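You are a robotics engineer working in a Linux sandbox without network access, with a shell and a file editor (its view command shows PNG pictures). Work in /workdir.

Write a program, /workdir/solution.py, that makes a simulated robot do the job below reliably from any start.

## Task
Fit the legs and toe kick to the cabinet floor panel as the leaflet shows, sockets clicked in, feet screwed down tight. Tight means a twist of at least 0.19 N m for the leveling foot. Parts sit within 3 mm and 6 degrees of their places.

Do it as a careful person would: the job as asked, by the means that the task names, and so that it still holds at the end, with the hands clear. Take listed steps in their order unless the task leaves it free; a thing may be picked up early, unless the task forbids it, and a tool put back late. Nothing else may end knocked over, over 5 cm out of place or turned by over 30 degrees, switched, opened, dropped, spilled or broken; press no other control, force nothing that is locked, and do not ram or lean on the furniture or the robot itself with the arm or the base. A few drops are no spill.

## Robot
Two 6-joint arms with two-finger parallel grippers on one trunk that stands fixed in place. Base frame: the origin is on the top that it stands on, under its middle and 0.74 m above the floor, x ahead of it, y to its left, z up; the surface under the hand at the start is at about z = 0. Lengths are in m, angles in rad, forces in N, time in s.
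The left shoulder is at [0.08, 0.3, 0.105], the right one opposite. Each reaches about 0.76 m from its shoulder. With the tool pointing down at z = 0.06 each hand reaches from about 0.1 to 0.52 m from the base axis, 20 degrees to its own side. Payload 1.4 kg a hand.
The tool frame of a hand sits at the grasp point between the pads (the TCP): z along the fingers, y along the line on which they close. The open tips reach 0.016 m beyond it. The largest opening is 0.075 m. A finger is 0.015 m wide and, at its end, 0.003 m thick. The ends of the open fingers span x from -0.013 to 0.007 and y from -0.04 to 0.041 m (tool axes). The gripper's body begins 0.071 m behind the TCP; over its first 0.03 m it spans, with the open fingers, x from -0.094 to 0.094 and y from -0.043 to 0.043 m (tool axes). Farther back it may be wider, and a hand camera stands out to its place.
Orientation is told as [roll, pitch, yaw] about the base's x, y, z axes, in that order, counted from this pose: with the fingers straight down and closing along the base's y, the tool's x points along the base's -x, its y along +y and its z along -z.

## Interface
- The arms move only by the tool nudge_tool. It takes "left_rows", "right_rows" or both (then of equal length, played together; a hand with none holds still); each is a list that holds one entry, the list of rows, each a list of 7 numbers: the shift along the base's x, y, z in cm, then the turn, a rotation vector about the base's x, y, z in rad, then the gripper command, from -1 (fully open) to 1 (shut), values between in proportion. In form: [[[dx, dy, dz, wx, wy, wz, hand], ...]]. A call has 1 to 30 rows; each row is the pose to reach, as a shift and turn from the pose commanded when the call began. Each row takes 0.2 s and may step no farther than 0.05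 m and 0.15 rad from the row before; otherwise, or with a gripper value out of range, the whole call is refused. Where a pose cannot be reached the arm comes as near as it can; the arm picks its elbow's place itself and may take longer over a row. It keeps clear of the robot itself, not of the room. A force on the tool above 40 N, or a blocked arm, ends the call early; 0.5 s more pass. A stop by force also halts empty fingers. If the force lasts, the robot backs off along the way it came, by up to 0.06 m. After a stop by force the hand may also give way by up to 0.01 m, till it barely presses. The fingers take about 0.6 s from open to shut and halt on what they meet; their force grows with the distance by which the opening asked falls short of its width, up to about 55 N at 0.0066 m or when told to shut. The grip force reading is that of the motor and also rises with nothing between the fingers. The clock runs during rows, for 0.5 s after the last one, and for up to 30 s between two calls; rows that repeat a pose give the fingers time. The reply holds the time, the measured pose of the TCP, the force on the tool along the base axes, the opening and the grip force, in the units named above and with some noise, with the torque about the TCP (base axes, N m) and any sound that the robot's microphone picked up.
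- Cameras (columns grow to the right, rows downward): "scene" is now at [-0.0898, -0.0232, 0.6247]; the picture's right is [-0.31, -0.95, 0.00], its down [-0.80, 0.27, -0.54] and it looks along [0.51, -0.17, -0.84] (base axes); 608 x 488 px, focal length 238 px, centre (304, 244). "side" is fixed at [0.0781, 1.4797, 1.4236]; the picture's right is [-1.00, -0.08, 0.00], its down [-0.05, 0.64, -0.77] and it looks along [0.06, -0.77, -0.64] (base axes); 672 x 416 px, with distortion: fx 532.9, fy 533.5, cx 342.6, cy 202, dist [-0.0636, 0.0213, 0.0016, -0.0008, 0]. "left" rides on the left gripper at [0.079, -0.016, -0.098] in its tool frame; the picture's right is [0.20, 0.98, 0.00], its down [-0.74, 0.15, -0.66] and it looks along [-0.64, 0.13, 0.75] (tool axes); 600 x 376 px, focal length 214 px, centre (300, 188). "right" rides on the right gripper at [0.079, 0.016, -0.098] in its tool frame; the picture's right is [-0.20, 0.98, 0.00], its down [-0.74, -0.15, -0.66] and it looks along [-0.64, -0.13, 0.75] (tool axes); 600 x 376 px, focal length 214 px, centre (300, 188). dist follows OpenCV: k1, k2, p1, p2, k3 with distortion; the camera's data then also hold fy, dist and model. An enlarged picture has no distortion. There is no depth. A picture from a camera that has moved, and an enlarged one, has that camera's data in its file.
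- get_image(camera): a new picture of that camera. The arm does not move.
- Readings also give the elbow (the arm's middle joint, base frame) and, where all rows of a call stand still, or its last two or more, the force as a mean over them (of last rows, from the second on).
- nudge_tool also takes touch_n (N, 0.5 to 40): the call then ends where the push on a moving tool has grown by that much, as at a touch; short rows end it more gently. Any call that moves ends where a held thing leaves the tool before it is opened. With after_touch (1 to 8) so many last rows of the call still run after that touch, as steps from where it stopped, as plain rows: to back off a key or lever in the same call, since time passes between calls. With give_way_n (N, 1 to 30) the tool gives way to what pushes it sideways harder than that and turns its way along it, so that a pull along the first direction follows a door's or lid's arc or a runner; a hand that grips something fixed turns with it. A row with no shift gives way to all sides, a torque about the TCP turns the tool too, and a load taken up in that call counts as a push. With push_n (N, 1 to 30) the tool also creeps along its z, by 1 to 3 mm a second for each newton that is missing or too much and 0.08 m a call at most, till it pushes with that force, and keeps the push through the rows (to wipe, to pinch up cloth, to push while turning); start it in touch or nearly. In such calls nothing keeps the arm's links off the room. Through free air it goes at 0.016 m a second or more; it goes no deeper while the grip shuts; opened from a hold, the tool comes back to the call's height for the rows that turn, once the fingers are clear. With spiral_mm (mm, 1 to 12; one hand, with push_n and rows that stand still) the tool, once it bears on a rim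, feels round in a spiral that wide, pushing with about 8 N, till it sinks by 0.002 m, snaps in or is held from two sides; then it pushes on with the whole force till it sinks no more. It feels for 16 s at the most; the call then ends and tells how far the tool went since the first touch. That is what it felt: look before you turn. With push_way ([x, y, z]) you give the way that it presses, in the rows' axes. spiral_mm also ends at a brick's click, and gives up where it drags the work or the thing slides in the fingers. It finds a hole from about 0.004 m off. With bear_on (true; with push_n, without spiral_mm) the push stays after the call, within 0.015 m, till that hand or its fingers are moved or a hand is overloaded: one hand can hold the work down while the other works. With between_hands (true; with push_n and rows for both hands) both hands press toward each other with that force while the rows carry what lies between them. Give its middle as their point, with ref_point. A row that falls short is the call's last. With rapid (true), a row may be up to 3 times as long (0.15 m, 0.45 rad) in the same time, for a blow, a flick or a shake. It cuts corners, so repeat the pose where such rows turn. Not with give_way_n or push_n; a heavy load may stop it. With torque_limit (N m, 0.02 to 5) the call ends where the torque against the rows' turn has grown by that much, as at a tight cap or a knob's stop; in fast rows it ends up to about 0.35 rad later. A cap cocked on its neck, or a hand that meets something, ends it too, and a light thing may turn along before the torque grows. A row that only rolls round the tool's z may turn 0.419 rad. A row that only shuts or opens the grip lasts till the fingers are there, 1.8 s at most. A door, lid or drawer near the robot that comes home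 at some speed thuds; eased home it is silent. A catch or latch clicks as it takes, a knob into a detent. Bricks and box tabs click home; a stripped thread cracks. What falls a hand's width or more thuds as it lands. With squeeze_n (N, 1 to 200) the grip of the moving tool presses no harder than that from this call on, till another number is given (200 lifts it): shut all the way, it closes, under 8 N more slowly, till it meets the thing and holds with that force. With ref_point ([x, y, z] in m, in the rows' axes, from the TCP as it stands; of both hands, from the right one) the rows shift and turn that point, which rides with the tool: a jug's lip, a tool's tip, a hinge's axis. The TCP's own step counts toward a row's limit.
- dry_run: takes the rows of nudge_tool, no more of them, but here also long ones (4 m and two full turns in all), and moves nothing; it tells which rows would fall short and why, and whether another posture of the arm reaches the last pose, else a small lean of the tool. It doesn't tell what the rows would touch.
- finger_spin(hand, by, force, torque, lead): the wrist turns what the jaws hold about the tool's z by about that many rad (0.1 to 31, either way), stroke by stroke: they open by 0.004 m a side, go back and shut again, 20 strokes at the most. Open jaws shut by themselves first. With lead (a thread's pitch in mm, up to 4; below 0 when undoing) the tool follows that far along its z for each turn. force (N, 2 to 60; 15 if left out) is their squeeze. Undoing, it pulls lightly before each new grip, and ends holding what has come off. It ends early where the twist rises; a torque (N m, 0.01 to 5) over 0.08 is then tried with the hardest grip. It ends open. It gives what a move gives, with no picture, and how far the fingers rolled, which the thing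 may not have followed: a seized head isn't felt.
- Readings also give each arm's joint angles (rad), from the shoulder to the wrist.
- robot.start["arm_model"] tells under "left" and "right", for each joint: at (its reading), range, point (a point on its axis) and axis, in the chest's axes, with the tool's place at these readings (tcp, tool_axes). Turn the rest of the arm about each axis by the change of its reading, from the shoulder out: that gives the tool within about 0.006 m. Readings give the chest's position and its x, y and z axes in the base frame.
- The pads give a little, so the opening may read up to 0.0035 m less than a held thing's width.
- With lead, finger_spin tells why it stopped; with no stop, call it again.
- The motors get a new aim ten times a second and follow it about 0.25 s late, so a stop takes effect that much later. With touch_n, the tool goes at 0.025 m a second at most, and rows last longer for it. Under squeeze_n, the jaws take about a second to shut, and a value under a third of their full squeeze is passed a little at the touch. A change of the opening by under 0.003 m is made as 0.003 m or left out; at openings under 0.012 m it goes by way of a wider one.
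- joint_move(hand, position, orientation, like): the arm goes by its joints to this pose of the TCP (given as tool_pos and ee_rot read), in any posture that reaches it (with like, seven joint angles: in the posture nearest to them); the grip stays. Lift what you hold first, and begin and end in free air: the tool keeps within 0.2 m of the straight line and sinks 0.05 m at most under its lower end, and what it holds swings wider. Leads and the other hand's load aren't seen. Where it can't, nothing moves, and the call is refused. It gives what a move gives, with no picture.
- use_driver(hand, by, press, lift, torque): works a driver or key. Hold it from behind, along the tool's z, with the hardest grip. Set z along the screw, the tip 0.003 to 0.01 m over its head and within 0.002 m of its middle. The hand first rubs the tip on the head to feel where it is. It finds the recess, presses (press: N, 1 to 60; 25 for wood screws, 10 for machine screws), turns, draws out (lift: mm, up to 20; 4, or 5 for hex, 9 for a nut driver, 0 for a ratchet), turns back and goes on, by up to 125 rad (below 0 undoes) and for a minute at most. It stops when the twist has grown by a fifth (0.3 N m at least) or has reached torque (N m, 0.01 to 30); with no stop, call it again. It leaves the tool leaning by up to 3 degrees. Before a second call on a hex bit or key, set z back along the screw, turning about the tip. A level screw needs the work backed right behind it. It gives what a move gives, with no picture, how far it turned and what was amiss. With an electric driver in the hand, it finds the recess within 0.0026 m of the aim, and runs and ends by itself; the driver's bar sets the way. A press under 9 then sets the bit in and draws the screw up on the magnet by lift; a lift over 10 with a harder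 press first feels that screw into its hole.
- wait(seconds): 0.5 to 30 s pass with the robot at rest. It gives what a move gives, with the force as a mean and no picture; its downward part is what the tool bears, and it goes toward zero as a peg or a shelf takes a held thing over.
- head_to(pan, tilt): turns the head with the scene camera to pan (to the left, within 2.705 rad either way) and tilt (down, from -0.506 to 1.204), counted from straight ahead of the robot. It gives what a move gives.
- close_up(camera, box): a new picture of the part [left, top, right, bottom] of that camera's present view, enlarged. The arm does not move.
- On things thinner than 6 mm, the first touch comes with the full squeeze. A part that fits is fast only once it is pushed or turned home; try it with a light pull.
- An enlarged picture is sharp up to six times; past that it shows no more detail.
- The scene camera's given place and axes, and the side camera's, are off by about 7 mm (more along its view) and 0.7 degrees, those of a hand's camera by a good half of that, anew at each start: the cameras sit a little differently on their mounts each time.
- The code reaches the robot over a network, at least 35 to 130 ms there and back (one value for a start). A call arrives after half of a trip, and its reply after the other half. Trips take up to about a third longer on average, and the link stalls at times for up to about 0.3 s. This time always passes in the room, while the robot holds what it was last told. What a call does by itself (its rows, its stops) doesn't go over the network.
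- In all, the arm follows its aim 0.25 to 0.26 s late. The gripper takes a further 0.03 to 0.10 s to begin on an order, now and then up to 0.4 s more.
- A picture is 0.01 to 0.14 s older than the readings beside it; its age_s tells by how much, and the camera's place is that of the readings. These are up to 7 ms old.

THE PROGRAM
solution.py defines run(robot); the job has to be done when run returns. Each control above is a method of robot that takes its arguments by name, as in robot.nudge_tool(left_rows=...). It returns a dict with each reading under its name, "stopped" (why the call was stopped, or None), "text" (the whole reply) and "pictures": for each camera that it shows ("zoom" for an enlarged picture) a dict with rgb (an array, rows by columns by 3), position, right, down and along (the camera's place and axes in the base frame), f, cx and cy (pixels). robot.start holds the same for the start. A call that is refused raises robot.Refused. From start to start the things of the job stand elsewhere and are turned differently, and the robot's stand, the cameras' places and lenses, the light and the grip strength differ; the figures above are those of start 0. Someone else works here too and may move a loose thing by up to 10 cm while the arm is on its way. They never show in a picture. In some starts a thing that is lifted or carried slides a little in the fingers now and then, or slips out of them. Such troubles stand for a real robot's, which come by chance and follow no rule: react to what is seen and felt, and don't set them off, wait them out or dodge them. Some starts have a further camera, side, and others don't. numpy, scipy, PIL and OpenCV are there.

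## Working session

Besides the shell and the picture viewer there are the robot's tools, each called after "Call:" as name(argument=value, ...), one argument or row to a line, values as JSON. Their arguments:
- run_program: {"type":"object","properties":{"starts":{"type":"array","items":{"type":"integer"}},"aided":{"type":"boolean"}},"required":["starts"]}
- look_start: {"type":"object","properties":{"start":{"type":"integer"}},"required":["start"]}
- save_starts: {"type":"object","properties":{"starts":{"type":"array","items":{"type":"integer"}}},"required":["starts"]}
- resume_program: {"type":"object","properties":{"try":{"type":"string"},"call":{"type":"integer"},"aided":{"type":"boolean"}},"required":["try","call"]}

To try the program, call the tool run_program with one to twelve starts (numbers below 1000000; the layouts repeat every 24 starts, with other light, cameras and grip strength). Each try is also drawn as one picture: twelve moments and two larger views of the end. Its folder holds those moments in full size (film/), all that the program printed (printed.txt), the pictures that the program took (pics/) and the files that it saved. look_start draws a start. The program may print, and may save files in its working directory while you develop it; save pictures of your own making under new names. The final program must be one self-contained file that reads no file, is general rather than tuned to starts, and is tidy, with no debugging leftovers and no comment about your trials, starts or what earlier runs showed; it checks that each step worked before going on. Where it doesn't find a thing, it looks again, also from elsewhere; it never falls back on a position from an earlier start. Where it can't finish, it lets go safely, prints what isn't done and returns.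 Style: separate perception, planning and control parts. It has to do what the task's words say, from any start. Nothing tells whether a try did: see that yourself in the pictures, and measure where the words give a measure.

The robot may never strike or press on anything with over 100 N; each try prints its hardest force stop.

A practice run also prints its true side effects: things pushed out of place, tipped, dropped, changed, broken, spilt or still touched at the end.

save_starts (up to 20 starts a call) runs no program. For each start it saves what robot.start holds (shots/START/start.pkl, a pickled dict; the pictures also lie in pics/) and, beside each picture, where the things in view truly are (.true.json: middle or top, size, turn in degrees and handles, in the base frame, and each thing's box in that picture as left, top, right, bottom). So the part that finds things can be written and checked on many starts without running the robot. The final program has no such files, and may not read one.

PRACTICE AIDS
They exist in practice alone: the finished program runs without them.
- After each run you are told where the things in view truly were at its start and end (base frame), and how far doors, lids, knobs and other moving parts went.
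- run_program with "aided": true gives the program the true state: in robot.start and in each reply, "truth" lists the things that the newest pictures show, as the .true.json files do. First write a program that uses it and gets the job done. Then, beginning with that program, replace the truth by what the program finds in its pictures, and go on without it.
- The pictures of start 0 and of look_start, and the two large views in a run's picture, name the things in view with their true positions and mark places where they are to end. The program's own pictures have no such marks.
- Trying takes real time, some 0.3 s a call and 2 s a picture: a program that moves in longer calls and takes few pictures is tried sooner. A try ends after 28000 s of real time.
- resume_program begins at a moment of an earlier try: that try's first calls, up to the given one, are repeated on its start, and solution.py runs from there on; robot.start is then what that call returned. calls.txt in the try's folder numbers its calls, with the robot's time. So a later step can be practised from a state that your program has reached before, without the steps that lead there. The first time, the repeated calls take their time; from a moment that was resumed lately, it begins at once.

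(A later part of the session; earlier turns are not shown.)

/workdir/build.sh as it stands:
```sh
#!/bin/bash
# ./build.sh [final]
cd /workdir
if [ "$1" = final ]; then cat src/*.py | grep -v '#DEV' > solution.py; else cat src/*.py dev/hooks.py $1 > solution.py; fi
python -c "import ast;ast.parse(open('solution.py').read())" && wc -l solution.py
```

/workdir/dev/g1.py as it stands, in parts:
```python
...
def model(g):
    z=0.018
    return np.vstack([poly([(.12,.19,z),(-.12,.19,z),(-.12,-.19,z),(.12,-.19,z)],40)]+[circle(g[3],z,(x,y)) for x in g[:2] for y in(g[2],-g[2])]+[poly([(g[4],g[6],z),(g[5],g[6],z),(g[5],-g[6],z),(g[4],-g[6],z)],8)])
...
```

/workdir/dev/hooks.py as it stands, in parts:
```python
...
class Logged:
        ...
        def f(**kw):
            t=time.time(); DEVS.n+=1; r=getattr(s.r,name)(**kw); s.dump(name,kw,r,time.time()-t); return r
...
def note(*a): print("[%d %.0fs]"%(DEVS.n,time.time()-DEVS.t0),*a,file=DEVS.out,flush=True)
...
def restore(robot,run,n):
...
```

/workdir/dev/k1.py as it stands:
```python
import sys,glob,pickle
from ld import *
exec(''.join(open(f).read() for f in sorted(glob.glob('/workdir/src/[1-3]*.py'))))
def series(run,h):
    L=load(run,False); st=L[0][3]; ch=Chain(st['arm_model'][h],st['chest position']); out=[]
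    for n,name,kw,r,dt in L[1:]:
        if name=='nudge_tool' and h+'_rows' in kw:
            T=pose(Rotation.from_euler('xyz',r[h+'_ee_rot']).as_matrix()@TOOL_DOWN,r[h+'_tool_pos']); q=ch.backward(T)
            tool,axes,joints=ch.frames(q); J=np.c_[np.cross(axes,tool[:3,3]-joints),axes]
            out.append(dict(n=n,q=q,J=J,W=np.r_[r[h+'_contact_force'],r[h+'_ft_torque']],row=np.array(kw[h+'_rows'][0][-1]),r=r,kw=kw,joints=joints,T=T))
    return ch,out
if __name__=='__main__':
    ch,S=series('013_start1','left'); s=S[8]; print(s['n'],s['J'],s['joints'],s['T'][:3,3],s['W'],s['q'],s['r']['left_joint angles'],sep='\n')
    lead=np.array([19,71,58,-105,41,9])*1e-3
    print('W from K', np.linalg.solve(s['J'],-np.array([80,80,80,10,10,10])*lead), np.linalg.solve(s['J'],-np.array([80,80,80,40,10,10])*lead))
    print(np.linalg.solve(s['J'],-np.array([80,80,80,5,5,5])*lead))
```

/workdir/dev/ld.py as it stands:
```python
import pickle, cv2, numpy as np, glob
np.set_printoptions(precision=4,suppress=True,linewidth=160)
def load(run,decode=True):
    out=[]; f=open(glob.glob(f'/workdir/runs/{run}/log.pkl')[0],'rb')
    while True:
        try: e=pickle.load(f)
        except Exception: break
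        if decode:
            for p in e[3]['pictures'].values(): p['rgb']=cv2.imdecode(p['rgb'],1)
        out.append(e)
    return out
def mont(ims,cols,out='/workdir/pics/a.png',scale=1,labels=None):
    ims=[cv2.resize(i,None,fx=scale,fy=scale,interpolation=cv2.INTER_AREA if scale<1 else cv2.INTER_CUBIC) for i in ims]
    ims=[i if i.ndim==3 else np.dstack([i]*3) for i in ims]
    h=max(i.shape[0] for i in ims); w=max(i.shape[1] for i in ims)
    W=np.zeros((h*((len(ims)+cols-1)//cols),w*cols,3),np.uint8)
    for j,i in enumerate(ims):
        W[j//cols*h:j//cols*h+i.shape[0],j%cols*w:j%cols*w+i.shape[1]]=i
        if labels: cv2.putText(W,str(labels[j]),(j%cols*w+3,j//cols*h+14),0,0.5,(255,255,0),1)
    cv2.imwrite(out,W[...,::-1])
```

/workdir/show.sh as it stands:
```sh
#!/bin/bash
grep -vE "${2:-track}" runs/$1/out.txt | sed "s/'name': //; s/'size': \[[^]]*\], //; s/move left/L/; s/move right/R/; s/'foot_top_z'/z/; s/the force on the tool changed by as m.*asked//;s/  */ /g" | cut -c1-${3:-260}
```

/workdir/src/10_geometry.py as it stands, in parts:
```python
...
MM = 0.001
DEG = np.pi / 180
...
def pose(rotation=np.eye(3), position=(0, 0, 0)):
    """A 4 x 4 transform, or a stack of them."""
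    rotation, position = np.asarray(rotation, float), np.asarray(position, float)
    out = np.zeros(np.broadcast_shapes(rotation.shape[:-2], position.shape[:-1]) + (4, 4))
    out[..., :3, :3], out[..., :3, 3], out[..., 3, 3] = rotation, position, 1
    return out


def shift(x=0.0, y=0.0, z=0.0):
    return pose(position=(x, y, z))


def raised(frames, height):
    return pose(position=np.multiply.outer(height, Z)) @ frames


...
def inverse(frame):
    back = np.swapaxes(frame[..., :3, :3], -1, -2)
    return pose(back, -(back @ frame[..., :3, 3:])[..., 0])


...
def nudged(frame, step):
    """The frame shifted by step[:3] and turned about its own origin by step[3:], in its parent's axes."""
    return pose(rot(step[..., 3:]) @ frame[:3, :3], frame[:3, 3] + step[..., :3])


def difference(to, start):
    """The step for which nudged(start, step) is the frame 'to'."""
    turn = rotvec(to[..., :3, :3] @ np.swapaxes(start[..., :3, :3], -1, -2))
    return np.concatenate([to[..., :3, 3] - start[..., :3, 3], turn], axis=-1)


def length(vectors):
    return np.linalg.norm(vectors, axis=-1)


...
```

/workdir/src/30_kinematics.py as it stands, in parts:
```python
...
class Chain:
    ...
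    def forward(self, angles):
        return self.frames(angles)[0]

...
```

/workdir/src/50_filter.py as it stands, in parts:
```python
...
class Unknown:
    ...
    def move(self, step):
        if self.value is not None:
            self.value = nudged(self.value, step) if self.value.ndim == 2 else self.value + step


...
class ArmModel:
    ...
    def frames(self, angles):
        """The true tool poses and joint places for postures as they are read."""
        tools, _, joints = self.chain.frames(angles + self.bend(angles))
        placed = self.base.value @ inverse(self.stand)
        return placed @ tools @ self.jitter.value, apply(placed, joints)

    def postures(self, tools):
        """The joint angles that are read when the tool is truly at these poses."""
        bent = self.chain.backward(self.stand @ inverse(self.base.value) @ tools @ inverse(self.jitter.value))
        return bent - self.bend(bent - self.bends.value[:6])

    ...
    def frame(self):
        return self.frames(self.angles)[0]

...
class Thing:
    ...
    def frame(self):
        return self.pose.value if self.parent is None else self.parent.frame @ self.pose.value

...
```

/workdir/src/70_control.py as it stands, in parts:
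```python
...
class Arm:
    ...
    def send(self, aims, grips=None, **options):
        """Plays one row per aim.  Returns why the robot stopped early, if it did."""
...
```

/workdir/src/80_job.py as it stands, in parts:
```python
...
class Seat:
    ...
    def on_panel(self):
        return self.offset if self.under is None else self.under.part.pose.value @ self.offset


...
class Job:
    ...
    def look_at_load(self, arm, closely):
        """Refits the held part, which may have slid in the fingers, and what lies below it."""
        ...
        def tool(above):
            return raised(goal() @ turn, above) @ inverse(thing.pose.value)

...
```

```bash
cd /workdir/dev && python - <<'E'
from k1 import *
ch,S=series('016_start1','left')
q0=np.array(S[0]['r']['left_joint angles']); p0=S[0]['T']
print(q0,S[0]['q'])
for s in S: print(s['n'],np.round(1e3*(np.array(s['r']['left_joint angles'])-q0)).astype(int),np.round(1e3*(s['q']-S[0]['q']),1),np.round(1e3*difference(s['T'],p0),1),s['W'])
E
```

```text
[0.698 0.625 0.    1.213 1.258 1.396 1.765] [0.6981 0.6268 1.2125 1.2603 1.3955 1.7636]
51 [0 0 0 0 0 0 0] [0. 0. 0. 0. 0. 0.] [0. 0. 0. 0. 0. 0.] [-2.1   2.   -3.   -0.02 -0.12  0.  ]
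52 [ 30   5   0 -33  35  11  13] [ 30.    2.3 -31.9  32.1  10.8  15.2] [ -8.6  -7.8   6.3  11.   -2.9 -14.5] [-2.7   3.2   0.   -0.06  0.08 -0.06]
53 [ 30   5   0 -33  35  11  13] [ 29.7   2.5 -32.7  32.9   9.8  13. ] [ -8.7  -7.8   6.5  10.2  -2.4 -16.5] [-3.    3.8  -2.2  -0.1   0.02 -0.08]
54 [ 32   5   0 -33  35  11  13] [ 29.9   2.8 -33.2  33.    9.8  13.2] [ -8.7  -7.9   6.5  10.2  -2.4 -16.5] [-3.1   3.4  -2.6  -0.11  0.01 -0.07]
55 [ 33   5   0 -33  35  14  20] [ 32.2   2.5 -32.7  32.3  14.   21.4] [ -8.7  -8.3   6.2  13.6  -4.3 -10.5] [-2.    2.2  -0.5  -0.04 -0.02 -0.03]
56 [ 33   5   0 -33  35  14  22] [ 33.    2.1 -31.6  31.4  14.   22.3] [ -9.   -8.5   6.1  13.6  -4.3 -10.5] [-2.1   2.8  -1.   -0.07  0.04 -0.04]
57 [ 37   5   0 -35  35  14  24] [ 35.4   1.8 -30.7  31.5  13.9  24.5] [ -9.9  -9.1   6.   14.1  -3.5 -10.7] [-2.6   3.   -1.   -0.07  0.02 -0.02]
58 [ 35   5   0 -35  37  14  24] [ 35.2   0.9 -29.9  31.7  16.   26.2] [-9.7 -8.7  6.  15.9 -4.4 -8.7] [-4.5   3.3  -1.7  -0.08  0.    0.  ]
59 [ 32   7   0 -37  37  12  20] [ 30.8   4.1 -36.9  35.7  13.8  21.8] [-8.1 -8.   6.6 14.1 -3.4 -8.7] [ 2.5  -1.9   0.7   0.04  0.05  0.07]
60 [ 26   7   0 -28  35  12  19] [ 25.3   5.7 -28.7  34.1  12.1  20.1] [-7.6 -5.6  3.9 18.   3.5 -5.1] [-3.8   2.   -0.1   0.02 -0.06  0.07]
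61 [ 23   7   0 -28  35  12  15] [ 22.4   4.3 -27.8  32.9  12.4  17.5] [-6.6 -4.7  4.2 17.   1.7 -4.7] [-1.4   0.9  -0.7   0.02 -0.04  0.03]
62 [ 21   5   0 -19  21  11  17] [ 20.8   1.8 -17.7  19.2  12.7  18.9] [-5.3 -4.8  2.8 13.3 -2.9 -1.7] [ 3.6  -3.8   0.6   0.06  0.03  0.05]
63 [ 18   5   0 -19  23  11  13] [ 16.7   2.5 -17.8  19.   12.6  15.8] [-4.  -3.6  2.5 13.3 -2.9 -0.7] [ 1.6  -2.2   0.5   0.09 -0.02  0.06]
64 [ 16   3   0 -19  21  11   8] [ 15.3   2.7 -18.1  19.1  11.6   9.4] [-3.8 -3.2  2.6 11.9 -3.3 -5.5] [ 3.8  -3.9   0.3   0.05 -0.01  0.07]
65 [ 9  0  0 -9 14  4  5] [ 8.9 -1.7 -9.  13.5  5.6  7.3] [-2.9 -1.5  2.5  6.7 -0.4 -1.5] [ 3.7  -3.4   0.5   0.09 -0.01  0.09]
66 [ 9  0  0 -9 14  4  5] [ 8.9 -1.7 -9.  13.5  5.6  7.3] [-2.9 -1.5  2.5  6.7 -0.4 -1.5] [ 3.8  -3.4   0.6   0.1  -0.02  0.04]
67 [ 9  0  0 -9 14  4  5] [ 8.7 -1.3 -9.9 14.1  5.6  7.1] [-2.8 -1.5  2.6  6.7 -0.4 -1.5] [ 3.6  -2.9   0.3   0.07  0.04  0.03]
68 [  5   0   0 -10  16  -3  -2] [ 4.8 -1.2 -9.  13.2 -2.6 -2.6] [-2.7 -1.1  2.9 -0.3  3.6 -7.5] [-1.1  -0.4  -1.    0.04 -0.06  0.06]
69 [-19 -26   0  16  -8 -21 -25] [-18.4 -27.8  14.7  -8.8 -20.  -23.4] [  2.6   4.2   9.4 -31.1  -8.3  -5.6] [ 2.9  -3.1  -0.5   0.11 -0.01  0.04]
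70 [-10 -26   0  14  -5 -19 -23] [-10.1 -28.8  15.8  -9.2 -17.8 -20.1] [  0.    2.    9.4 -29.4  -9.2 -10.6] [-1.8   2.5  -1.1  -0.06 -0.02 -0.04]
71 [ -5 -26   0  10  -1 -19 -21] [ -6.4 -28.7  13.4  -6.  -19.  -20.6] [ -1.5   0.9  10.  -29.8  -7.8 -14.8] [-3.4   2.4  -2.1  -0.04 -0.03 -0.05]
72 [  0 -26   0   0   4 -15  -9] [  0.2 -28.    1.3   0.7 -14.7  -8.4] [ -1.9  -1.6  12.6 -28.6 -12.   -9.3] [-2.6   2.8  -2.2  -0.06 -0.03 -0.06]
73 [  4 -26   0   0   4 -15  -9] [  2.6 -26.9  -0.9   3.7 -15.1  -8.5] [ -2.9  -2.2  12.7 -27.7 -10.2 -11.7] [-1.7   0.8  -0.7  -0.09  0.04 -0.01]
74 [  7 -21   0  -9  11 -10  -7] [  7.3 -22.9  -8.5   8.9 -10.2  -7.1] [ -3.6  -3.4  12.6 -22.9 -11.8 -14.9] [-3.    4.3  -1.8  -0.13  0.01 -0.03]
75 [  7 -16   0 -10  14  -7  -4] [  6.2 -18.4  -8.2  10.1  -5.1  -2.7] [ -2.8  -2.3  10.2 -14.7  -9.7  -9.1] [-1.    2.1  -0.8  -0.05  0.01 -0.03]
76 [-21 -25   0  10  -7 -26 -28] [-20.5 -25.7  11.3  -7.6 -25.2 -27.3] [  3.    4.    9.8 -35.5  -5.8  -7.6] [ 6.6  -5.2   3.2   0.17  0.01  0.01]
77 [  7 -18   0  -9  14  -5  -4] [  6.1 -19.3  -8.5  11.1  -6.1  -2.7] [ -3.   -2.3  10.7 -15.6  -9.2  -9.1] [ 0.2  -0.4  -0.5   0.04  0.01 -0.03]
78 [-21 -19   0   3  -1 -22 -27] [-21.  -22.2   5.5  -4.2 -23.3 -26. ] [  3.8   4.    9.7 -33.3  -6.   -5.8] [ 0.9  -1.3  -0.5   0.05 -0.04  0.1 ]
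```

```bash
cd /workdir && cat > dev/x.py <<'E'
def run(robot):
    job,m=restore(robot,'012_start1',179); arm,seat,turn=m['arm'],m['seat'],m['turn']; thing=arm.load; panel=job.scene.panel
    goal=panel.frame@seat.on_panel@turn; tool=goal@inverse(thing.pose.value)
    def rel(*a): note('   ',*a,'rel',1e3*difference(thing.frame,raised(goal,seat.depth)),'lead',np.round(1e3*(arm.aim-arm.model.angles)))
    def Q(h): return arm.model.postures(raised(tool,seat.depth+np.asarray(h)*MM))
    rel()
    for top,end,rows in ((20,8,3),(20,6,3),(20,4,3),(20,7,3),(20,5,3),(20,8,8),(20,6,8),(20,4,8),(20,7,8),(20,5,8)):
        arm.send(np.vstack([Q([top+6]*2),Q(np.linspace(top,end,rows))])); rel(top,end,rows)
    B=np.array([5,15,10,10,12,11])*1e-3
    for extra,n in ((4,12),(4,24),(8,24)):
      for end in (12,6,9,5):
        k=np.arange(n); amp=(B+extra*1e-3)*np.linspace(1,.3,n)[:,None]*np.cos(np.pi*k/2)[:,None]
        arm.send(np.vstack([Q([end]*n)+amp,Q([end])])); rel('dither',extra,n,end)
    for extra,n in ((0,12),(4,12)):
      for end in (12,6,9,5):
        k=np.arange(n); amp=(B+extra*1e-3)*np.linspace(1.5,.5,n)[:,None]*np.cos(np.pi*k)[:,None]
        arm.send(np.vstack([Q([end]*n)+amp,Q([end])])); rel('fast dither',extra,n,end)
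E
./build.sh dev/x.py
```

```text
1781 solution.py
```

Call:
resume_program(
  try="012_start1",
  call=179,
)

```text
start 1: the program ran to its end; ended at 333 s after 30 calls; force stops 0; side effects: base clip1 is still touched; picture: runs/017_start1/film.png
truly, at the start (base frame, m): leg post middle [0.21, -0.425, 0.057], turned -90.0 degrees; leg post middle [0.28, -0.425, 0.057], turned -90.0 degrees; leg post middle [0.35, -0.425, 0.057], turned -90.0 degrees; leg post middle [0.42, -0.425, 0.057], turned -90.0 degrees; kick board clip middle [0.399, 0.171, 0.015], turned -74.0 degrees; kick board clip middle [0.392, 0.279, 0.015], turned -89.0 degrees; toe kick board middle [0.365, 0.08, 0.042], turned 0.0 degrees; leg socket middle [0.149, 0.159, 0.019], turned -90.0 degrees; leveling foot middle [0.113, -0.508, 0.02], turned -76.0 degrees; leg socket middle [0.195, 0.249, 0.019], turned -96.0 degrees; leveling foot middle [0.109, -0.594, 0.02], turned -56.0 degrees; leg socket middle [0.285, 0.158, 0.019], turned -79.0 degrees; leveling foot middle [0.378, -0.549, 0.02], turned -77.0 degrees; leg socket middle [0.289, 0.273, 0.019], turned -31.0 degrees; leveling foot middle [0.264, -0.51, 0.02], turned -72.0 degrees; screw box middle [0.358, -0.891, 0.238], turned -86.0 degrees
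truly, at the end (base frame, m): leg post middle [0.21, -0.425, 0.057], turned -90.0 degrees; leg post middle [0.28, -0.425, 0.057], turned -90.0 degrees; leg post middle [0.35, -0.425, 0.057], turned -90.0 degrees; leg post middle [0.42, -0.425, 0.057], turned -90.0 degrees; kick board clip middle [0.399, 0.171, 0.015], turned -74.0 degrees; kick board clip middle [0.368, -0.036, 0.066], turned -90.0 degrees; toe kick board middle [0.365, 0.08, 0.042], turned 0.0 degrees; leg socket middle [0.352, -0.305, 0.027], turned 150.0 degrees; leveling foot middle [0.113, -0.508, 0.02], turned -76.0 degrees; leg socket middle [0.224, -0.305, 0.03], turned 148.0 degrees; leveling foot middle [0.109, -0.594, 0.02], turned -56.0 degrees; leg socket middle [0.354, -0.034, 0.028], turned -90.0 degrees; leveling foot middle [0.378, -0.549, 0.02], turned -77.0 degrees; leg socket middle [0.224, -0.034, 0.027], turned -90.0 degrees; leveling foot middle [0.264, -0.51, 0.02], turned -72.0 degrees; cabinet floor panel middle [0.298, -0.169, 0.009], turned -90.0 degrees
```

```bash
cd /workdir && ./show.sh 017_start1 move | head -70
```

```text
[179 0s] rel [ 1.63 -0.42 7.33 -3.4 -7.52 1.54] lead [-3. -9. -6. 6. -8. 3.]
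[180 2s] 20 8 3 rel [ 0.09 0.43 11.63 1.48 -4.47 2.27] lead [ -1. 2. 11. -11. -5. -2.]
[181 3s] 20 6 3 rel [-0.11 0.49 8.84 2.36 -2.67 0.32] lead [ -1. 1. 10. -11. -4. -1.]
[182 5s] 20 4 3 rel [ 0.04 1.15 5.67 2.27 -2.65 2.36] lead [ 0. 3. 1. -4. -4. -1.]
[183 7s] 20 7 3 rel [ 0.71 0.79 10.66 1.23 -4.33 2.37] lead [ 1. 1. 12. -12. -4. -1.]
[184 9s] 20 5 3 rel [ 0.46 0.63 7.97 1.2 -4.31 2.4 ] lead [ 0. 2. 8. -8. -4. -2.]
[185 11s] 20 8 8 rel [ 0.15 0.22 11.97 0.21 -6.02 0.39] lead [-1. 4. 9. -9. -5. -1.]
[186 14s] 20 6 8 rel [ 0.1 0.7 8.97 2.04 -2.48 0.47] lead [ -0. 1. 10. -11. -3. 0.]
[187 17s] 20 4 8 rel [-0.43 0.38 6.27 3.77 -3.4 -0.12] lead [-2. 1. 7. -9. -5. -1.]
[188 20s] 20 7 8 rel [ 0.94 0.94 10.69 0.52 -5.07 2.47] lead [ 1. 3. 10. -10. -4. -0.]
[189 22s] 20 5 8 rel [ 0.56 0.88 8.2 0.97 -4.18 2.5 ] lead [ 1. 3. 8. -9. -4. -1.]
[190 25s] dither 4 12 12 rel [ 0.58 0.33 12.89 -2.19 -3.57 -1.08] lead [ 1. 4. -3. 3. -1. 2.]
[191 28s] dither 4 12 6 rel [ 0.35 -0.41 6.6 -3.49 -1.72 -1.41] lead [ 0. 2. -1. 3. 1. 1.]
[192 32s] dither 4 12 9 rel [ 0.64 -0.45 8.19 -1.78 -2.65 -0.01] lead [-0. 0. -4. 7. -1. 0.]
[193 35s] dither 4 12 5 rel [ 0.54 0.39 4.2 2.62 -0.48 -2.34] lead [ 0. -3. 2. -0. -2. 3.]
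[194 40s] dither 4 24 12 rel [ 0.59 0.03 12.4 -1.03 -3.04 0.24] lead [ 0. 1. -1. 2. -2. 0.]
[195 46s] dither 4 24 6 rel [-0.41 0.36 3.72 1.69 2.32 -4.61] lead [-0. -1. -7. 6. 1. 4.]
[196 51s] dither 4 24 9 rel [ 0.31 -0.34 10.02 -3.75 -1.56 -1.28] lead [1. 2. 0. 1. 2. 1.]
[197 57s] dither 4 24 5 rel [ 0.18 0.09 4.43 -0.26 -1.19 -0.64] lead [ 0. 1. -4. 4. -1. 1.]
[198 62s] dither 8 24 12 rel [ 0.18 1.64 11.05 1.48 2.42 -2.54] lead [ 3. 2. -7. 3. 2. 5.]
[199 67s] dither 8 24 6 rel [ 0.67 0.35 6.55 -0.86 -1.99 -0.61] lead [ 1. 1. 0. 1. -1. 2.]
[200 73s] dither 8 24 9 rel [-0.33 0.57 8.95 0.55 0.66 -1.54] lead [ 0. 2. -3. 1. 0. 2.]
[201 78s] dither 8 24 5 rel [ 1.2 -0.11 6.86 -4.92 -3.2 -0.23] lead [2. 2. 3. 0. 1. 2.]
[202 82s] fast dither 0 12 12 rel [ 0.72 -0.05 13.86 -6.29 -3.57 -1.43] lead [ 2. 6. -3. 4. 2. 3.]
[203 85s] fast dither 0 12 6 rel [ 0.77 1.36 4.69 -0.57 -1.02 -0.53] lead [ 3. 4. -12. 9. 0. 4.]
[204 88s] fast dither 0 12 9 rel [ 1.32 0.55 9.47 -1.93 -1.4 -0.72] lead [3. 0. 1. 1. 1. 4.]
[205 91s] fast dither 0 12 5 rel [ 0.43 -0.07 5.07 -3.74 -2.67 -2.94] lead [ 1. 4. -7. 7. 1. 3.]
[206 94s] fast dither 4 12 12 rel [-1.75 -0.13 11.65 -0.45 1.23 -1.63] lead [-3. 5. -9. 4. 1. -1.]
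[207 97s] fast dither 4 12 6 rel [-0.04 0.44 7.59 -4.18 -1.31 -1.09] lead [ 1. 6. -5. 2. 2. 2.]
[208 100s] fast dither 4 12 9 rel [ 1.52 -0.16 12.37 -4.87 -6.58 -2.78] lead [ 2. 4. 7. -3. -1. 4.]
[209 104s] fast dither 4 12 5 rel [ 0.07 -0.31 3.97 -0.71 -3.18 0.72] lead [-1. 2. -8. 8. -2. -2.]
```

```bash
cd /workdir && cat > dev/x.py <<'E'
def run(robot):
    job,m=restore(robot,'012_start1',179); arm,seat,turn=m['arm'],m['seat'],m['turn']; thing=arm.load; panel=job.scene.panel
    def goal(): return panel.frame@seat.on_panel@turn
    def rel(*a): note('   ',*a,'rel',1e3*difference(thing.frame,raised(goal(),seat.depth)),'F',arm.force)
    def Q(h,o=(0,0)): return arm.model.postures(shift(*np.multiply(o,MM)-(.25*MM,.6*MM))@raised(goal()@inverse(thing.pose.value),seat.depth+np.asarray(h)*MM))
    arm.send(np.vstack([Q([26]*2),Q(np.linspace(20,1,4))])); rel()
    job.look_at_load(arm,True); rel()
    offs=[(0,0),(1,0),(-1,0),(0,1),(0,-1),(2,0),(-2,0),(0,2),(0,-2),(3,0),(-3,0),(0,3),(0,-3)]
    for o in offs:
        arm.send(np.vstack([Q([10,18,18],o),Q(np.linspace(14,-14,8),o)])); rel(o)
    for o in offs[5:]:
        n=24; k=np.arange(n); w=np.zeros((n,6)); a=np.linspace(.01,.04,n)
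        w[:,3]=a*np.cos(k*np.pi/3); w[:,4]=1.3*a*np.sin(k*np.pi/3)
        arm.send(np.vstack([Q([10,18],o),Q([12,6,0],o),Q(np.linspace(-3,-12,n),o)+w,Q([-12],o)])); rel('wiggle',o)
    arm.send(Q([10,18,18])); job.look_at_load(arm,True); rel()
E
./build.sh dev/x.py
```

```text
1779 solution.py
```

Call:
resume_program(
  try="012_start1",
  call=179,
)

```text
start 1: the program ran to its end; ended at 322 s after 27 calls; force stops 0; side effects: base clip1 is still touched; picture: runs/018_start1/film.png
truly, at the start (base frame, m): leg post middle [0.21, -0.425, 0.057], turned -90.0 degrees; leg post middle [0.28, -0.425, 0.057], turned -90.0 degrees; leg post middle [0.35, -0.425, 0.057], turned -90.0 degrees; leg post middle [0.42, -0.425, 0.057], turned -90.0 degrees; kick board clip middle [0.399, 0.171, 0.015], turned -74.0 degrees; kick board clip middle [0.392, 0.279, 0.015], turned -89.0 degrees; toe kick board middle [0.365, 0.08, 0.042], turned 0.0 degrees; leg socket middle [0.149, 0.159, 0.019], turned -90.0 degrees; leveling foot middle [0.113, -0.508, 0.02], turned -76.0 degrees; leg socket middle [0.195, 0.249, 0.019], turned -96.0 degrees; leveling foot middle [0.109, -0.594, 0.02], turned -56.0 degrees; leg socket middle [0.285, 0.158, 0.019], turned -79.0 degrees; leveling foot middle [0.378, -0.549, 0.02], turned -77.0 degrees; leg socket middle [0.289, 0.273, 0.019], turned -31.0 degrees; leveling foot middle [0.264, -0.51, 0.02], turned -72.0 degrees; screw box middle [0.358, -0.891, 0.238], turned -86.0 degrees
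truly, at the end (base frame, m): leg post middle [0.21, -0.425, 0.057], turned -90.0 degrees; leg post middle [0.28, -0.425, 0.057], turned -90.0 degrees; leg post middle [0.35, -0.425, 0.057], turned -90.0 degrees; leg post middle [0.42, -0.425, 0.057], turned -90.0 degrees; kick board clip middle [0.399, 0.171, 0.015], turned -74.0 degrees; kick board clip middle [0.368, -0.038, 0.082], turned -90.0 degrees; toe kick board middle [0.365, 0.08, 0.042], turned 0.0 degrees; leg socket middle [0.352, -0.305, 0.027], turned 150.0 degrees; leveling foot middle [0.113, -0.508, 0.02], turned -76.0 degrees; leg socket middle [0.224, -0.305, 0.03], turned 148.0 degrees; leveling foot middle [0.109, -0.594, 0.02], turned -56.0 degrees; leg socket middle [0.354, -0.035, 0.027], turned -90.0 degrees; leveling foot middle [0.378, -0.549, 0.02], turned -77.0 degrees; leg socket middle [0.224, -0.034, 0.027], turned -90.0 degrees; leveling foot middle [0.264, -0.51, 0.02], turned -72.0 degrees; cabinet floor panel middle [0.298, -0.169, 0.009], turned -90.0 degrees
```

```bash
cd /workdir && ./show.sh 018_start1 'move|track' | head -70
```

```text
[180 2s] rel [ 0.29 -0.09 4.52 1.54 -4.5 0.23] F [ 1.2 -1.7 1.6]
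[182 4s] rel [ 0.24 -0.21 4.95 1.73 -3.49 1.73] F [ 1.2 -1.7 1.6]
[183 7s] (0, 0) rel [ -0.32 0.83 -11.99 4.74 -2.01 1.5 ] F [ 2.8 -3.4 2. ]
[184 10s] (1, 0) rel [ 0.33 0.43 -0.75 -4.87 -9.31 2.37] F [ 2.8 -5.2 6.6]
[185 13s] (-1, 0) rel [ 0.08 -0.93 -0.66 -7.98 -11. -0.09] F [ 2.7 -3.3 5.5]
[186 16s] (0, 1) rel [-0.39 0.48 -7.55 -3.13 -7.96 0.63] F [ 3.7 -5.3 2.3]
[187 19s] (0, -1) rel [ 1.09 -1.84 -0.69 -5.46 -10.05 0.41] F [ 5.9 -6.3 7.2]
[188 23s] (2, 0) rel [ 2.41 -1.48 -0.67 -8.16 -10.9 3.98] F [ 4.9 -5.4 7. ]
[189 26s] (-2, 0) rel [ -0.96 0.51 -1.51 -8.25 -10.87 1. ] F [ 4.6 -4.4 6.4]
[190 29s] (0, 2) rel [-0. 1.12 -1.91 -5.16 -9.14 2.46] F [ 4.4 -4.9 6.2]
[191 32s] (0, -2) rel [ 0.82 -1.5 -0.78 -5.61 -9.96 0.46] F [ 5.1 -6.3 8.1]
[192 35s] (3, 0) rel [ 2.91 -0.85 -1.07 -5.7 -9.93 2.46] F [ 5.8 -6.9 7.5]
[193 39s] (-3, 0) rel [-1.97 0.42 -1.72 -5.22 -9.07 -0.5 ] F [ 4.4 -4.7 8.2]
[194 42s] (0, 3) rel [-0.51 2.15 -1.69 -4.85 -8.18 2.52] F [ 4. -5.5 6.4]
[195 45s] (0, -3) rel [ 1.59 -2.63 -1.2 -6.56 -7.13 -1.85] F [ 5.6 -6.7 9. ]
[196 54s] wiggle (2, 0) rel [ 1.68 -1.45 -0.73 -16.35 -6.4 -2.72] F [ 3.2 -2.2 3.5]
[197 63s] wiggle (-2, 0) rel [-0.58 -0.47 -8.64 -6.96 -3.56 -0.16] F [ 1.4 -2.3 0.4]
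[198 72s] wiggle (0, 2) rel [ 0.52 0.47 -9.01 -10.46 0.59 -1.1 ] F [ 2.7 -2.5 1.8]
[199 81s] wiggle (0, -2) rel [ -0.83 -2.2 -0.75 -13.16 -4.71 -1.22] F [-0.5 1.5 1.8]
[200 89s] wiggle (3, 0) rel [ 1.61 -1.84 -0.84 -16.79 -2.71 -5.01] F [ 5. -4.9 6.2]
[201 98s] wiggle (-3, 0) rel [-1.1 -0.35 -8.33 -6.11 -1.74 -0.08] F [ 6.4 -5.7 1.8]
[202 108s] wiggle (0, 3) rel [ -0.48 0.81 -10.3 -8.76 1.98 -3.82] F [ 4.6 -5. 2. ]
[203 115s] wiggle (0, -3) rel [ 0.05 -3.59 -0.47 -14.68 -7.22 -4.25] F [ 4.6 -4.4 5.4]
[206 118s] rel [ 0.29 -2.97 19.75 -14.43 -1.26 -3.23] F [-3.9 4.2 -4.2]
```

```bash
cd /workdir && cat > dev/x.py <<'E'
KK=np.array([80,80,80,10,10,10.])
def aims(arm,frames,forces):
    q=arm.model.postures(frames@inverse(arm.load.pose.value))
    _,axes,joints=arm.chain.frames(q); tool=arm.chain.forward(q); p=(tool@arm.load.pose.value)[:,:3,3]
    return q+np.sum(np.cross(axes,p[:,None]-joints)*forces[:,None],axis=-1)/KK
def stroke(arm,rim,u,o,tilt=6*DEG,e=3,sign=1,side=4):
    keys=np.array([(e,14,1,0,0),(e,-6,1,0,0),(e,-5,1,0,2),(-2,-5,1,side,3),(-2,-7,1,side,3),(0,-9,0,side/2,3),(0,-9,0,0,2)],float); rows=[5,1,5,2,4,2]
    path=np.vstack([keys[:1]]*2+[np.linspace(a,b,n+1)[1:] for a,b,n in zip(keys,keys[1:],rows)])
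    step=np.c_[np.outer(sign*path[:,0]*MM,u)+np.outer(path[:,1]*MM,Z)+np.r_[o,0]*MM,np.outer(path[:,2]*tilt,np.cross(Z,u))]
    A=aims(arm,nudged(rim,step),np.outer(-sign*path[:,3],u)-np.outer(path[:,4],Z))
    up=aims(arm,raised(rim,np.array([.005,.015])),np.zeros((2,3)))
    arm.send(np.vstack([up,A]))
def run(robot):
    job,m=restore(robot,'012_start1',179); arm,seat,turn=m['arm'],m['seat'],m['turn']; thing=arm.load; panel=job.scene.panel
    def goal(): return panel.frame@seat.on_panel@turn
    def rel(*a): note('   ',*a,'rel',1e3*difference(thing.frame,raised(goal(),seat.depth)),'F',arm.force)
    job.look_at_load(arm,True); rel()
    offs=[(0,0),(2,0),(-2,0),(0,2),(0,-2),(3,0),(-3,0),(0,3),(0,-3)]
    for u in (X,Y,-X):
      for o in offs:
        stroke(arm,raised(goal(),seat.depth),u,o); rel(u,o)
    arm.move(raised(arm.model.frame,.02)); job.look_at_load(arm,True); rel()
E
./build.sh dev/x.py
```

```text
1786 solution.py
```

Call:
resume_program(
  try="012_start1",
  call=179,
)

```text
start 1: the program ran to its end; ended at 371 s after 32 calls; force stops 0; side effects: base clip1 is still touched; picture: runs/019_start1/film.png
truly, at the start (base frame, m): leg post middle [0.21, -0.425, 0.057], turned -90.0 degrees; leg post middle [0.28, -0.425, 0.057], turned -90.0 degrees; leg post middle [0.35, -0.425, 0.057], turned -90.0 degrees; leg post middle [0.42, -0.425, 0.057], turned -90.0 degrees; kick board clip middle [0.399, 0.171, 0.015], turned -74.0 degrees; kick board clip middle [0.392, 0.279, 0.015], turned -89.0 degrees; toe kick board middle [0.365, 0.08, 0.042], turned 0.0 degrees; leg socket middle [0.149, 0.159, 0.019], turned -90.0 degrees; leveling foot middle [0.113, -0.508, 0.02], turned -76.0 degrees; leg socket middle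 [0.195, 0.249, 0.019], turned -96.0 degrees; leveling foot middle [0.109, -0.594, 0.02], turned -56.0 degrees; leg socket middle [0.285, 0.158, 0.019], turned -79.0 degrees; leveling foot middle [0.378, -0.549, 0.02], turned -77.0 degrees; leg socket middle [0.289, 0.273, 0.019], turned -31.0 degrees; leveling foot middle [0.264, -0.51, 0.02], turned -72.0 degrees; screw box middle [0.358, -0.891, 0.238], turned -86.0 degrees
truly, at the end (base frame, m): leg post middle [0.21, -0.425, 0.057], turned -90.0 degrees; leg post middle [0.28, -0.425, 0.057], turned -90.0 degrees; leg post middle [0.35, -0.425, 0.057], turned -90.0 degrees; leg post middle [0.42, -0.425, 0.057], turned -90.0 degrees; kick board clip middle [0.399, 0.171, 0.015], turned -74.0 degrees; kick board clip middle [0.373, -0.042, 0.083], turned -92.0 degrees; toe kick board middle [0.365, 0.08, 0.042], turned 0.0 degrees; leg socket middle [0.352, -0.304, 0.027], turned 150.0 degrees; leveling foot middle [0.113, -0.508, 0.02], turned -76.0 degrees; leg socket middle [0.223, -0.305, 0.03], turned 149.0 degrees; leveling foot middle [0.109, -0.594, 0.02], turned -56.0 degrees; leg socket middle [0.352, -0.034, 0.027], turned -89.0 degrees; leveling foot middle [0.378, -0.549, 0.02], turned -77.0 degrees; leg socket middle [0.222, -0.034, 0.027], turned -89.0 degrees; leveling foot middle [0.264, -0.51, 0.02], turned -72.0 degrees; cabinet floor panel middle [0.297, -0.169, 0.009], turned -90.0 degrees
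```

```bash
cd /workdir && ./show.sh 019_start1 'move|track' | head -70
```

```text
[181 2s] rel [ 1.25 -0.82 7.81 -1.87 -7.16 3.94] F [ 1.1 -0.4 -0.7]
[182 10s] [1. 0. 0.] (0, 0) rel [ -3.23 1.29 -18.84 10.93 26.7 -2.44] F [ 8.4 -9.2 1.5]
[183 17s] [1. 0. 0.] (2, 0) rel [ -3.67 2.04 -21.34 14.8 38.24 -4.55] F [ 2.6 -2.7 0. ]
[184 24s] [1. 0. 0.] (-2, 0) rel [ -1.77 -0.17 -1.25 -14.02 1.6 -5.04] F [-3.6 3. 2.6]
[185 32s] [1. 0. 0.] (0, 2) rel [ -4.31 1.58 -20.53 8.6 31.37 -5.05] F [ 4.7 -6.3 -0.7]
[186 38s] [1. 0. 0.] (0, -2) rel [ 0.97 -2.84 -1.24 -12.29 -4.92 -9.13] F [-1.8 3.5 2.6]
[187 45s] [1. 0. 0.] (3, 0) rel [ 0.61 0.72 -1.45 -14.62 9.92 -9.6 ] F [0.4 1.4 3.8]
[188 52s] [1. 0. 0.] (-3, 0) rel [ -1.29 -1.09 -0.87 -16.5 -8.4 -6.62] F [ 7.7 -6.3 7.8]
[189 59s] [1. 0. 0.] (0, 3) rel [ 0.3 1.72 -1.41 -17.72 0.11 -3.45] F [-1.8 3.2 2.7]
[190 66s] [1. 0. 0.] (0, -3) rel [ 1.18 -4.27 -1.46 -16.71 -0.29 -5.24] F [0.7 0.8 4.2]
[191 73s] [0. 1. 0.] (0, 0) rel [ -0.13 -1.8 -1.07 -22.01 -7.67 -7.66] F [ 2.6 -3. 5.1]
[192 80s] [0. 1. 0.] (2, 0) rel [ 0.51 1.33 -1.55 -13.48 2.44 -8.73] F [0.4 0.2 3.4]
[193 87s] [0. 1. 0.] (-2, 0) rel [ -3.71 0.9 -11.09 -4.51 14.56 -3.98] F [ 0.6 -0.1 -0.6]
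[194 95s] [0. 1. 0.] (0, 2) rel [ -3.3 1.33 -11.37 -7.97 18.71 -4.87] F [ 0.1 -0.3 -0.7]
[195 102s] [0. 1. 0.] (0, -2) rel [-2.4 0. -2.19 -9.33 5.89 -9.21] F [-5.3 6.4 0.9]
[196 109s] [0. 1. 0.] (3, 0) rel [ 1.69 0.92 -1.56 -15.43 1.2 -6.96] F [-2.3 2.8 1.1]
[197 117s] [0. 1. 0.] (-3, 0) rel [ -4.11 1.53 -11.38 -3.53 8.31 -1.31] F [-3.1 4.6 -2.1]
[198 124s] [0. 1. 0.] (0, 3) rel [ -3.05 0.99 -10.56 -14.9 14.54 -7.8 ] F [-5.5 5.8 -2.4]
[199 132s] [0. 1. 0.] (0, -3) rel [-2.28 -0.56 -2.53 -6.3 7.65 -7.73] F [-7. 7.8 -1.3]
[200 139s] [-1. -0. -0.] (0, 0) rel [ -1.35 1.55 -11.62 6.72 2.75 2.01] F [-3.3 2. -1.5]
[201 146s] [-1. -0. -0.] (2, 0) rel [ 6.33 -1.19 -1.5 -10.54 -31.01 0.62] F [-6.9 7.9 -0.5]
[202 154s] [-1. -0. -0.] (-2, 0) rel [ -2.5 0.74 -12.04 9.5 -6.7 0.27] F [-4.3 5.4 -2.2]
[203 161s] [-1. -0. -0.] (0, 2) rel [ 6.53 0.73 -1.15 -10.79 -35.47 2.99] F [ 0.6 -0.5 2.7]
[204 168s] [-1. -0. -0.] (0, -2) rel [ -1.54 0.82 -11.58 18.02 -1.09 -0.66] F [-2.2 2.2 -1. ]
[205 175s] [-1. -0. -0.] (3, 0) rel [ 10.8 -1.69 -1.7 -14. -37.1 3.52] F [-4.8 4.9 0.3]
[206 182s] [-1. -0. -0.] (-3, 0) rel [ 0.17 -0.38 -2.09 -6.25 -25.43 3.96] F [-2.9 2.7 1.3]
[207 189s] [-1. -0. -0.] (0, 3) rel [ 6.93 0.93 -1.32 -18.66 -33.53 6.27] F [-4.6 4.9 0.3]
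[208 196s] [-1. -0. -0.] (0, -3) rel [ 4.05 -3.73 -1.66 -9.89 -27.94 3.48] F [ 0.9 -2.8 3.9]
[211 199s] rel [ 6.85 -6.59 21.63 25.32 31.37 -22.74] F [-3.7 4.1 -2.1]
```

```bash
cd /workdir
cat > dev/x.py <<'E'
def run(robot):
    job,m=restore(robot,'012_start1',179); arm,seat,turn=m['arm'],m['seat'],m['turn']; thing=arm.load; panel=job.scene.panel
    def goal(): return panel.frame@seat.on_panel@turn
    def rel(): return 1e3*difference(thing.frame,raised(goal(),seat.depth))
    for tilt,u in ((0,X),(7,X),(7,-Y)):
        def Q(h,o=(0,0)): return arm.model.postures(shift(*np.multiply(o,MM))@raised(nudged(goal(),np.r_[0,0,0,tilt*DEG*np.cross(Z,u)]),seat.depth+np.asarray(h)*MM)@inverse(thing.pose.value))
        arm.send(np.vstack([Q([16]*2),Q(np.linspace(12,2,4))])); note('dry',rel())
        job.look_at_load(arm,True); note('dry',rel())
        for y in (2.4,1.6,.8,0,-.8,-1.6,-2.4):
            row=[]
            for x in (-2.4,-1.6,-.8,0,.8,1.6,2.4):
                o=(x,y) if u is X else (y,-x)
                arm.send(Q([9,14,9,4,-2,-9],o)); r=rel(); row.append('%5.1f(%4.1f,%4.1f)'%(r[2],r[0],r[1]))
            note(' '.join(row))
        arm.send(Q([10,14])); job.look_at_load(arm,True); note('after',rel())
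E
./build.sh dev/x.py
```

```text
1779 solution.py
```

Call:
resume_program(
  try="012_start1",
  call=179,
)

```text
start 1: the program crashed; ended at 412 s after 111 calls; force stops 0; side effects: base clip1 is still touched; picture: runs/020_start1/film.png
truly, at the start (base frame, m): leg post middle [0.21, -0.425, 0.057], turned -90.0 degrees; leg post middle [0.28, -0.425, 0.057], turned -90.0 degrees; leg post middle [0.35, -0.425, 0.057], turned -90.0 degrees; leg post middle [0.42, -0.425, 0.057], turned -90.0 degrees; kick board clip middle [0.399, 0.171, 0.015], turned -74.0 degrees; kick board clip middle [0.392, 0.279, 0.015], turned -89.0 degrees; toe kick board middle [0.365, 0.08, 0.042], turned 0.0 degrees; leg socket middle [0.149, 0.159, 0.019], turned -90.0 degrees; leveling foot middle [0.113, -0.508, 0.02], turned -76.0 degrees; leg socket middle [0.195, 0.249, 0.019], turned -96.0 degrees; leveling foot middle [0.109, -0.594, 0.02], turned -56.0 degrees; leg socket middle [0.285, 0.158, 0.019], turned -79.0 degrees; leveling foot middle [0.378, -0.549, 0.02], turned -77.0 degrees; leg socket middle [0.289, 0.273, 0.019], turned -31.0 degrees; leveling foot middle [0.264, -0.51, 0.02], turned -72.0 degrees; screw box middle [0.358, -0.891, 0.238], turned -86.0 degrees
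truly, at the end (base frame, m): leg post middle [0.21, -0.425, 0.057], turned -90.0 degrees; leg post middle [0.28, -0.425, 0.057], turned -90.0 degrees; leg post middle [0.35, -0.425, 0.057], turned -90.0 degrees; leg post middle [0.42, -0.425, 0.057], turned -90.0 degrees; kick board clip middle [0.399, 0.171, 0.015], turned -74.0 degrees; kick board clip middle [0.371, -0.034, 0.073], turned -91.0 degrees; toe kick board middle [0.365, 0.08, 0.042], turned 0.0 degrees; leg socket middle [0.352, -0.305, 0.027], turned 150.0 degrees; leveling foot middle [0.113, -0.508, 0.02], turned -76.0 degrees; leg socket middle [0.224, -0.305, 0.03], turned 148.0 degrees; leveling foot middle [0.109, -0.594, 0.02], turned -56.0 degrees; leg socket middle [0.354, -0.035, 0.027], turned -90.0 degrees; leveling foot middle [0.378, -0.549, 0.02], turned -77.0 degrees; leg socket middle [0.224, -0.034, 0.027], turned -90.0 degrees; leveling foot middle [0.264, -0.51, 0.02], turned -72.0 degrees; cabinet floor panel middle [0.298, -0.169, 0.009], turned -90.0 degrees
Traceback (most recent call last):
  File "solution.py", line 1771, in run
    arm.send(np.vstack([Q([16]*2),Q(np.linspace(12,2,4))])); note('dry',rel())
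    ~~~~~~~~^^^^^^^^^^^^^^^^^^^^^^^^^^^^^^^^^^^^^^^^^^^^^^^
  File "solution.py", line 1418, in send
    self.take(self.robot.nudge_tool(**{self.hand + "_rows": [np.c_[steps, grips[batch]].tolist()]}, **options))
              ~~~~~~~~~~~~~~~~~~~~~^^^^^^^^^^^^^^^^^^^^^^^^^^^^^^^^^^^^^^^^^^^^^^^^^^^^^^^^^^^^^^^^^^^^^^^^^^^
  File "solution.py", line 1716, in f
    t=time.time(); DEVS.n+=1; r=getattr(s.r,name)(**kw); s.dump(name,kw,r,time.time()-t); return r
                                ~~~~~~~~~~~~~~~~~^^^^^^
Refused: row 1 steps farther than a row can; nothing moved
```

```bash
cd /workdir && grep -vE 'move|track' runs/020_start1/out.txt
```

```text
[180 2s] dry [-0.28  0.76  3.54  3.39 -0.98  0.31]
[182 4s] dry [-0.09  0.77  3.85  4.18 -1.51  3.17]
[189 19s]  -0.4(-1.7, 2.4)  -0.8(-0.9, 1.9)  -1.1(-0.6, 2.1)  -0.8(-0.1, 1.7)  -1.5( 0.7, 2.0)  -0.3( 1.5, 1.4)  -0.4( 2.3, 2.4)
[196 35s]  -0.4(-1.5, 3.0)  -0.9(-0.3, 2.7)  -0.6( 1.0, 2.7)  -0.8( 0.8, 1.9)  -1.0( 1.3, 2.2)  -0.7( 2.0, 2.3)  -0.7( 2.5, 2.0)
[203 49s]  -1.1(-0.5, 2.3)  -1.3(-0.1, 2.5)  -0.9( 0.9, 1.9)  -1.2( 1.3, 1.9)  -1.2( 1.7, 1.6)  -1.1( 1.7, 1.4)  -1.5( 2.3, 1.7)
[210 65s]  -1.2(-1.0, 2.5)  -1.1(-0.5, 2.5)  -0.5( 0.8, 0.9)  -0.9( 1.2, 0.7)  -1.2( 0.9, 0.9)  -1.3( 2.0, 1.1)  -1.0( 2.9, 0.7)
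[217 80s]  -1.2(-0.6, 1.6)  -1.4(-0.5, 0.9)  -1.0( 0.5, 1.0)  -1.0( 0.7, 1.2)  -1.0( 1.9, 0.9)  -0.8( 1.2,-0.0)  -1.2( 2.4, 0.6)
[224 96s]  -0.8(-1.5, 2.0)  -1.2( 0.5, 0.9)  -1.3( 0.5, 0.3)  -0.9( 1.2,-0.5)  -1.5( 1.5,-0.3)  -1.4( 2.2,-0.3)  -1.1( 2.9,-0.2)
[231 112s]  -1.0(-0.8, 0.7)  -4.6( 0.1,-0.1)  -1.5( 0.7,-0.0)  -1.4( 1.2,-1.1)  -1.4( 1.7,-0.7)  -1.5( 2.7,-1.0)  -1.7( 2.7,-1.1)
[234 116s] after [  1.08   0.41  12.33  16.15  24.5  -10.59]
[235 118s] dry [  0.13   2.04   7.5   -0.87 109.98   4.55]
[237 120s] dry [  0.35   1.65   8.7    3.49 110.97   1.33]
[244 136s]   1.5(-2.4, 4.6)   1.0(-0.8, 3.7)   0.6(-0.3, 4.2)   0.3( 0.8, 4.5)  -0.2( 1.5, 3.6)  -0.5( 1.9, 3.6)  -0.6( 2.5, 4.0)
[251 153s]  -0.1(-1.0, 4.2)  -0.7(-0.5, 3.7)  -1.0( 0.8, 3.5)  -1.1( 0.7, 3.5)  -1.5( 1.3, 3.1)  -1.1( 2.7, 3.2)  -1.2( 2.7, 3.5)
[258 170s]  -0.7(-1.5, 4.5)  -1.2( 1.2, 3.6)  -1.4( 0.7, 3.1)  -1.4( 1.0, 3.4)  -1.7( 1.4, 3.8)  -0.8( 2.7, 2.6)  -0.6( 2.6, 2.0)
[265 187s]  -0.9(-1.2, 4.7)  -1.5(-0.2, 3.2)  -1.3( 1.3, 3.5)  -1.6( 1.6, 2.7)  -1.2( 2.3, 2.7)  -1.0( 3.2, 2.5)  -1.4( 3.5, 2.1)
[272 204s]  -0.7(-0.7, 3.4)  -1.3( 0.2, 2.7)  -1.4( 0.7, 2.3)  -1.4( 1.6, 1.9)  -1.4( 2.0, 1.8)  -1.7( 2.3, 1.9)  -1.5( 3.2, 1.5)
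[279 220s]  -0.6(-0.5, 2.4)  -1.1( 0.2, 1.8)  -1.8( 0.8, 1.1)  -1.6( 1.1, 1.0)  -1.7( 1.7, 1.5)  -1.7( 2.5, 1.2)  -0.8( 3.8, 0.3)
[286 238s]   0.0(-0.9, 2.5)  -1.7( 0.3, 1.3)  -1.9( 0.9, 0.5)  -2.4( 0.8, 0.6)  -1.6( 1.9, 0.3)  -1.9( 2.1, 0.2)  -0.9( 2.8,-0.3)
[289 241s] after [  1.93   1.08  12.78  -3.73 111.24  -7.66]
```

```bash
cd /workdir && cat > dev/x.py <<'E'
def run(robot):
    job,m=restore(robot,'012_start1',179); arm,seat,turn=m['arm'],m['seat'],m['turn']; thing=arm.load; panel=job.scene.panel
    goal=panel.frame@seat.on_panel@turn; rng=np.random.default_rng(1)
    def Q(h): return arm.model.postures(raised(goal,seat.depth+np.asarray(h)*MM)@inverse(thing.pose.value))
    arm.send(Q([15,30,30,25,20])); q0=Q([22])[0]
    rad=np.r_[goal[:2,3]-arm.chain.base,0]; rad/=length(rad); tan=np.cross(Z,rad)
    def rel():
        d=1e3*(thing.frame[:3,3]-goal[:3,3]); return np.array([d@rad,d@tan,d[2]-1e3*seat.depth])
    E=np.eye(6)
    base=arm.model.angles.copy(); arm.send(base[None]); note('locked',rel(),1e3*(arm.model.angles-base))
    for k in range(6):
        arm.send(base+np.outer([-.02,-.04,-.04,-.02,0,.015,.02],E[1])); note('j2 peck',rel(),1e3*(arm.model.angles-base))
    for j,band,amp in ((0,5,4),(2,8,5),(3,8,8),(4,11,10)):
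        for method in ('approach','dither'):
            out=[]
            for k in range(8):
                d=rng.uniform(-amp,amp)
                seq=d+(np.array([-band-15,-band-15,-7,band/2,band]) if method=='approach' else np.repeat([band+9,-band-6,band+3,-band,band-3,-band+6,0],[2,2,2,2,2,1,1]))
                arm.send(base+1e-3*np.outer(seq,E[j])); dq=1e3*(arm.model.angles-base); out.append(dq[j]-d)
                note('     ',j,method,'%.1f'%d,dq,rel())
            note('J',j,method,np.array(out),'sd %.1f'%np.std(out))
E
./build.sh dev/x.py
```

```text
1785 solution.py
```

Call:
resume_program(
  try="012_start1",
  call=179,
)

```text
start 1: the program ran to its end; ended at 389 s after 72 calls; force stops 0; side effects: base clip1 is still touched; picture: runs/021_start1/film.png
truly, at the start (base frame, m): leg post middle [0.21, -0.425, 0.057], turned -90.0 degrees; leg post middle [0.28, -0.425, 0.057], turned -90.0 degrees; leg post middle [0.35, -0.425, 0.057], turned -90.0 degrees; leg post middle [0.42, -0.425, 0.057], turned -90.0 degrees; kick board clip middle [0.399, 0.171, 0.015], turned -74.0 degrees; kick board clip middle [0.392, 0.279, 0.015], turned -89.0 degrees; toe kick board middle [0.365, 0.08, 0.042], turned 0.0 degrees; leg socket middle [0.149, 0.159, 0.019], turned -90.0 degrees; leveling foot middle [0.113, -0.508, 0.02], turned -76.0 degrees; leg socket middle [0.195, 0.249, 0.019], turned -96.0 degrees; leveling foot middle [0.109, -0.594, 0.02], turned -56.0 degrees; leg socket middle [0.285, 0.158, 0.019], turned -79.0 degrees; leveling foot middle [0.378, -0.549, 0.02], turned -77.0 degrees; leg socket middle [0.289, 0.273, 0.019], turned -31.0 degrees; leveling foot middle [0.264, -0.51, 0.02], turned -72.0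 degrees; screw box middle [0.358, -0.891, 0.238], turned -86.0 degrees
truly, at the end (base frame, m): leg post middle [0.21, -0.425, 0.057], turned -90.0 degrees; leg post middle [0.28, -0.425, 0.057], turned -90.0 degrees; leg post middle [0.35, -0.425, 0.057], turned -90.0 degrees; leg post middle [0.42, -0.425, 0.057], turned -90.0 degrees; kick board clip middle [0.399, 0.171, 0.015], turned -74.0 degrees; kick board clip middle [0.37, -0.034, 0.089], turned -90.0 degrees; toe kick board middle [0.365, 0.08, 0.042], turned 0.0 degrees; leg socket middle [0.352, -0.305, 0.027], turned 150.0 degrees; leveling foot middle [0.113, -0.508, 0.02], turned -76.0 degrees; leg socket middle [0.224, -0.305, 0.03], turned 148.0 degrees; leveling foot middle [0.109, -0.594, 0.02], turned -56.0 degrees; leg socket middle [0.354, -0.034, 0.028], turned -90.0 degrees; leveling foot middle [0.378, -0.549, 0.02], turned -77.0 degrees; leg socket middle [0.224, -0.034, 0.027], turned -90.0 degrees; leveling foot middle [0.264, -0.51, 0.02], turned -72.0 degrees; cabinet floor panel middle [0.298, -0.169, 0.009], turned -90.0 degrees
```

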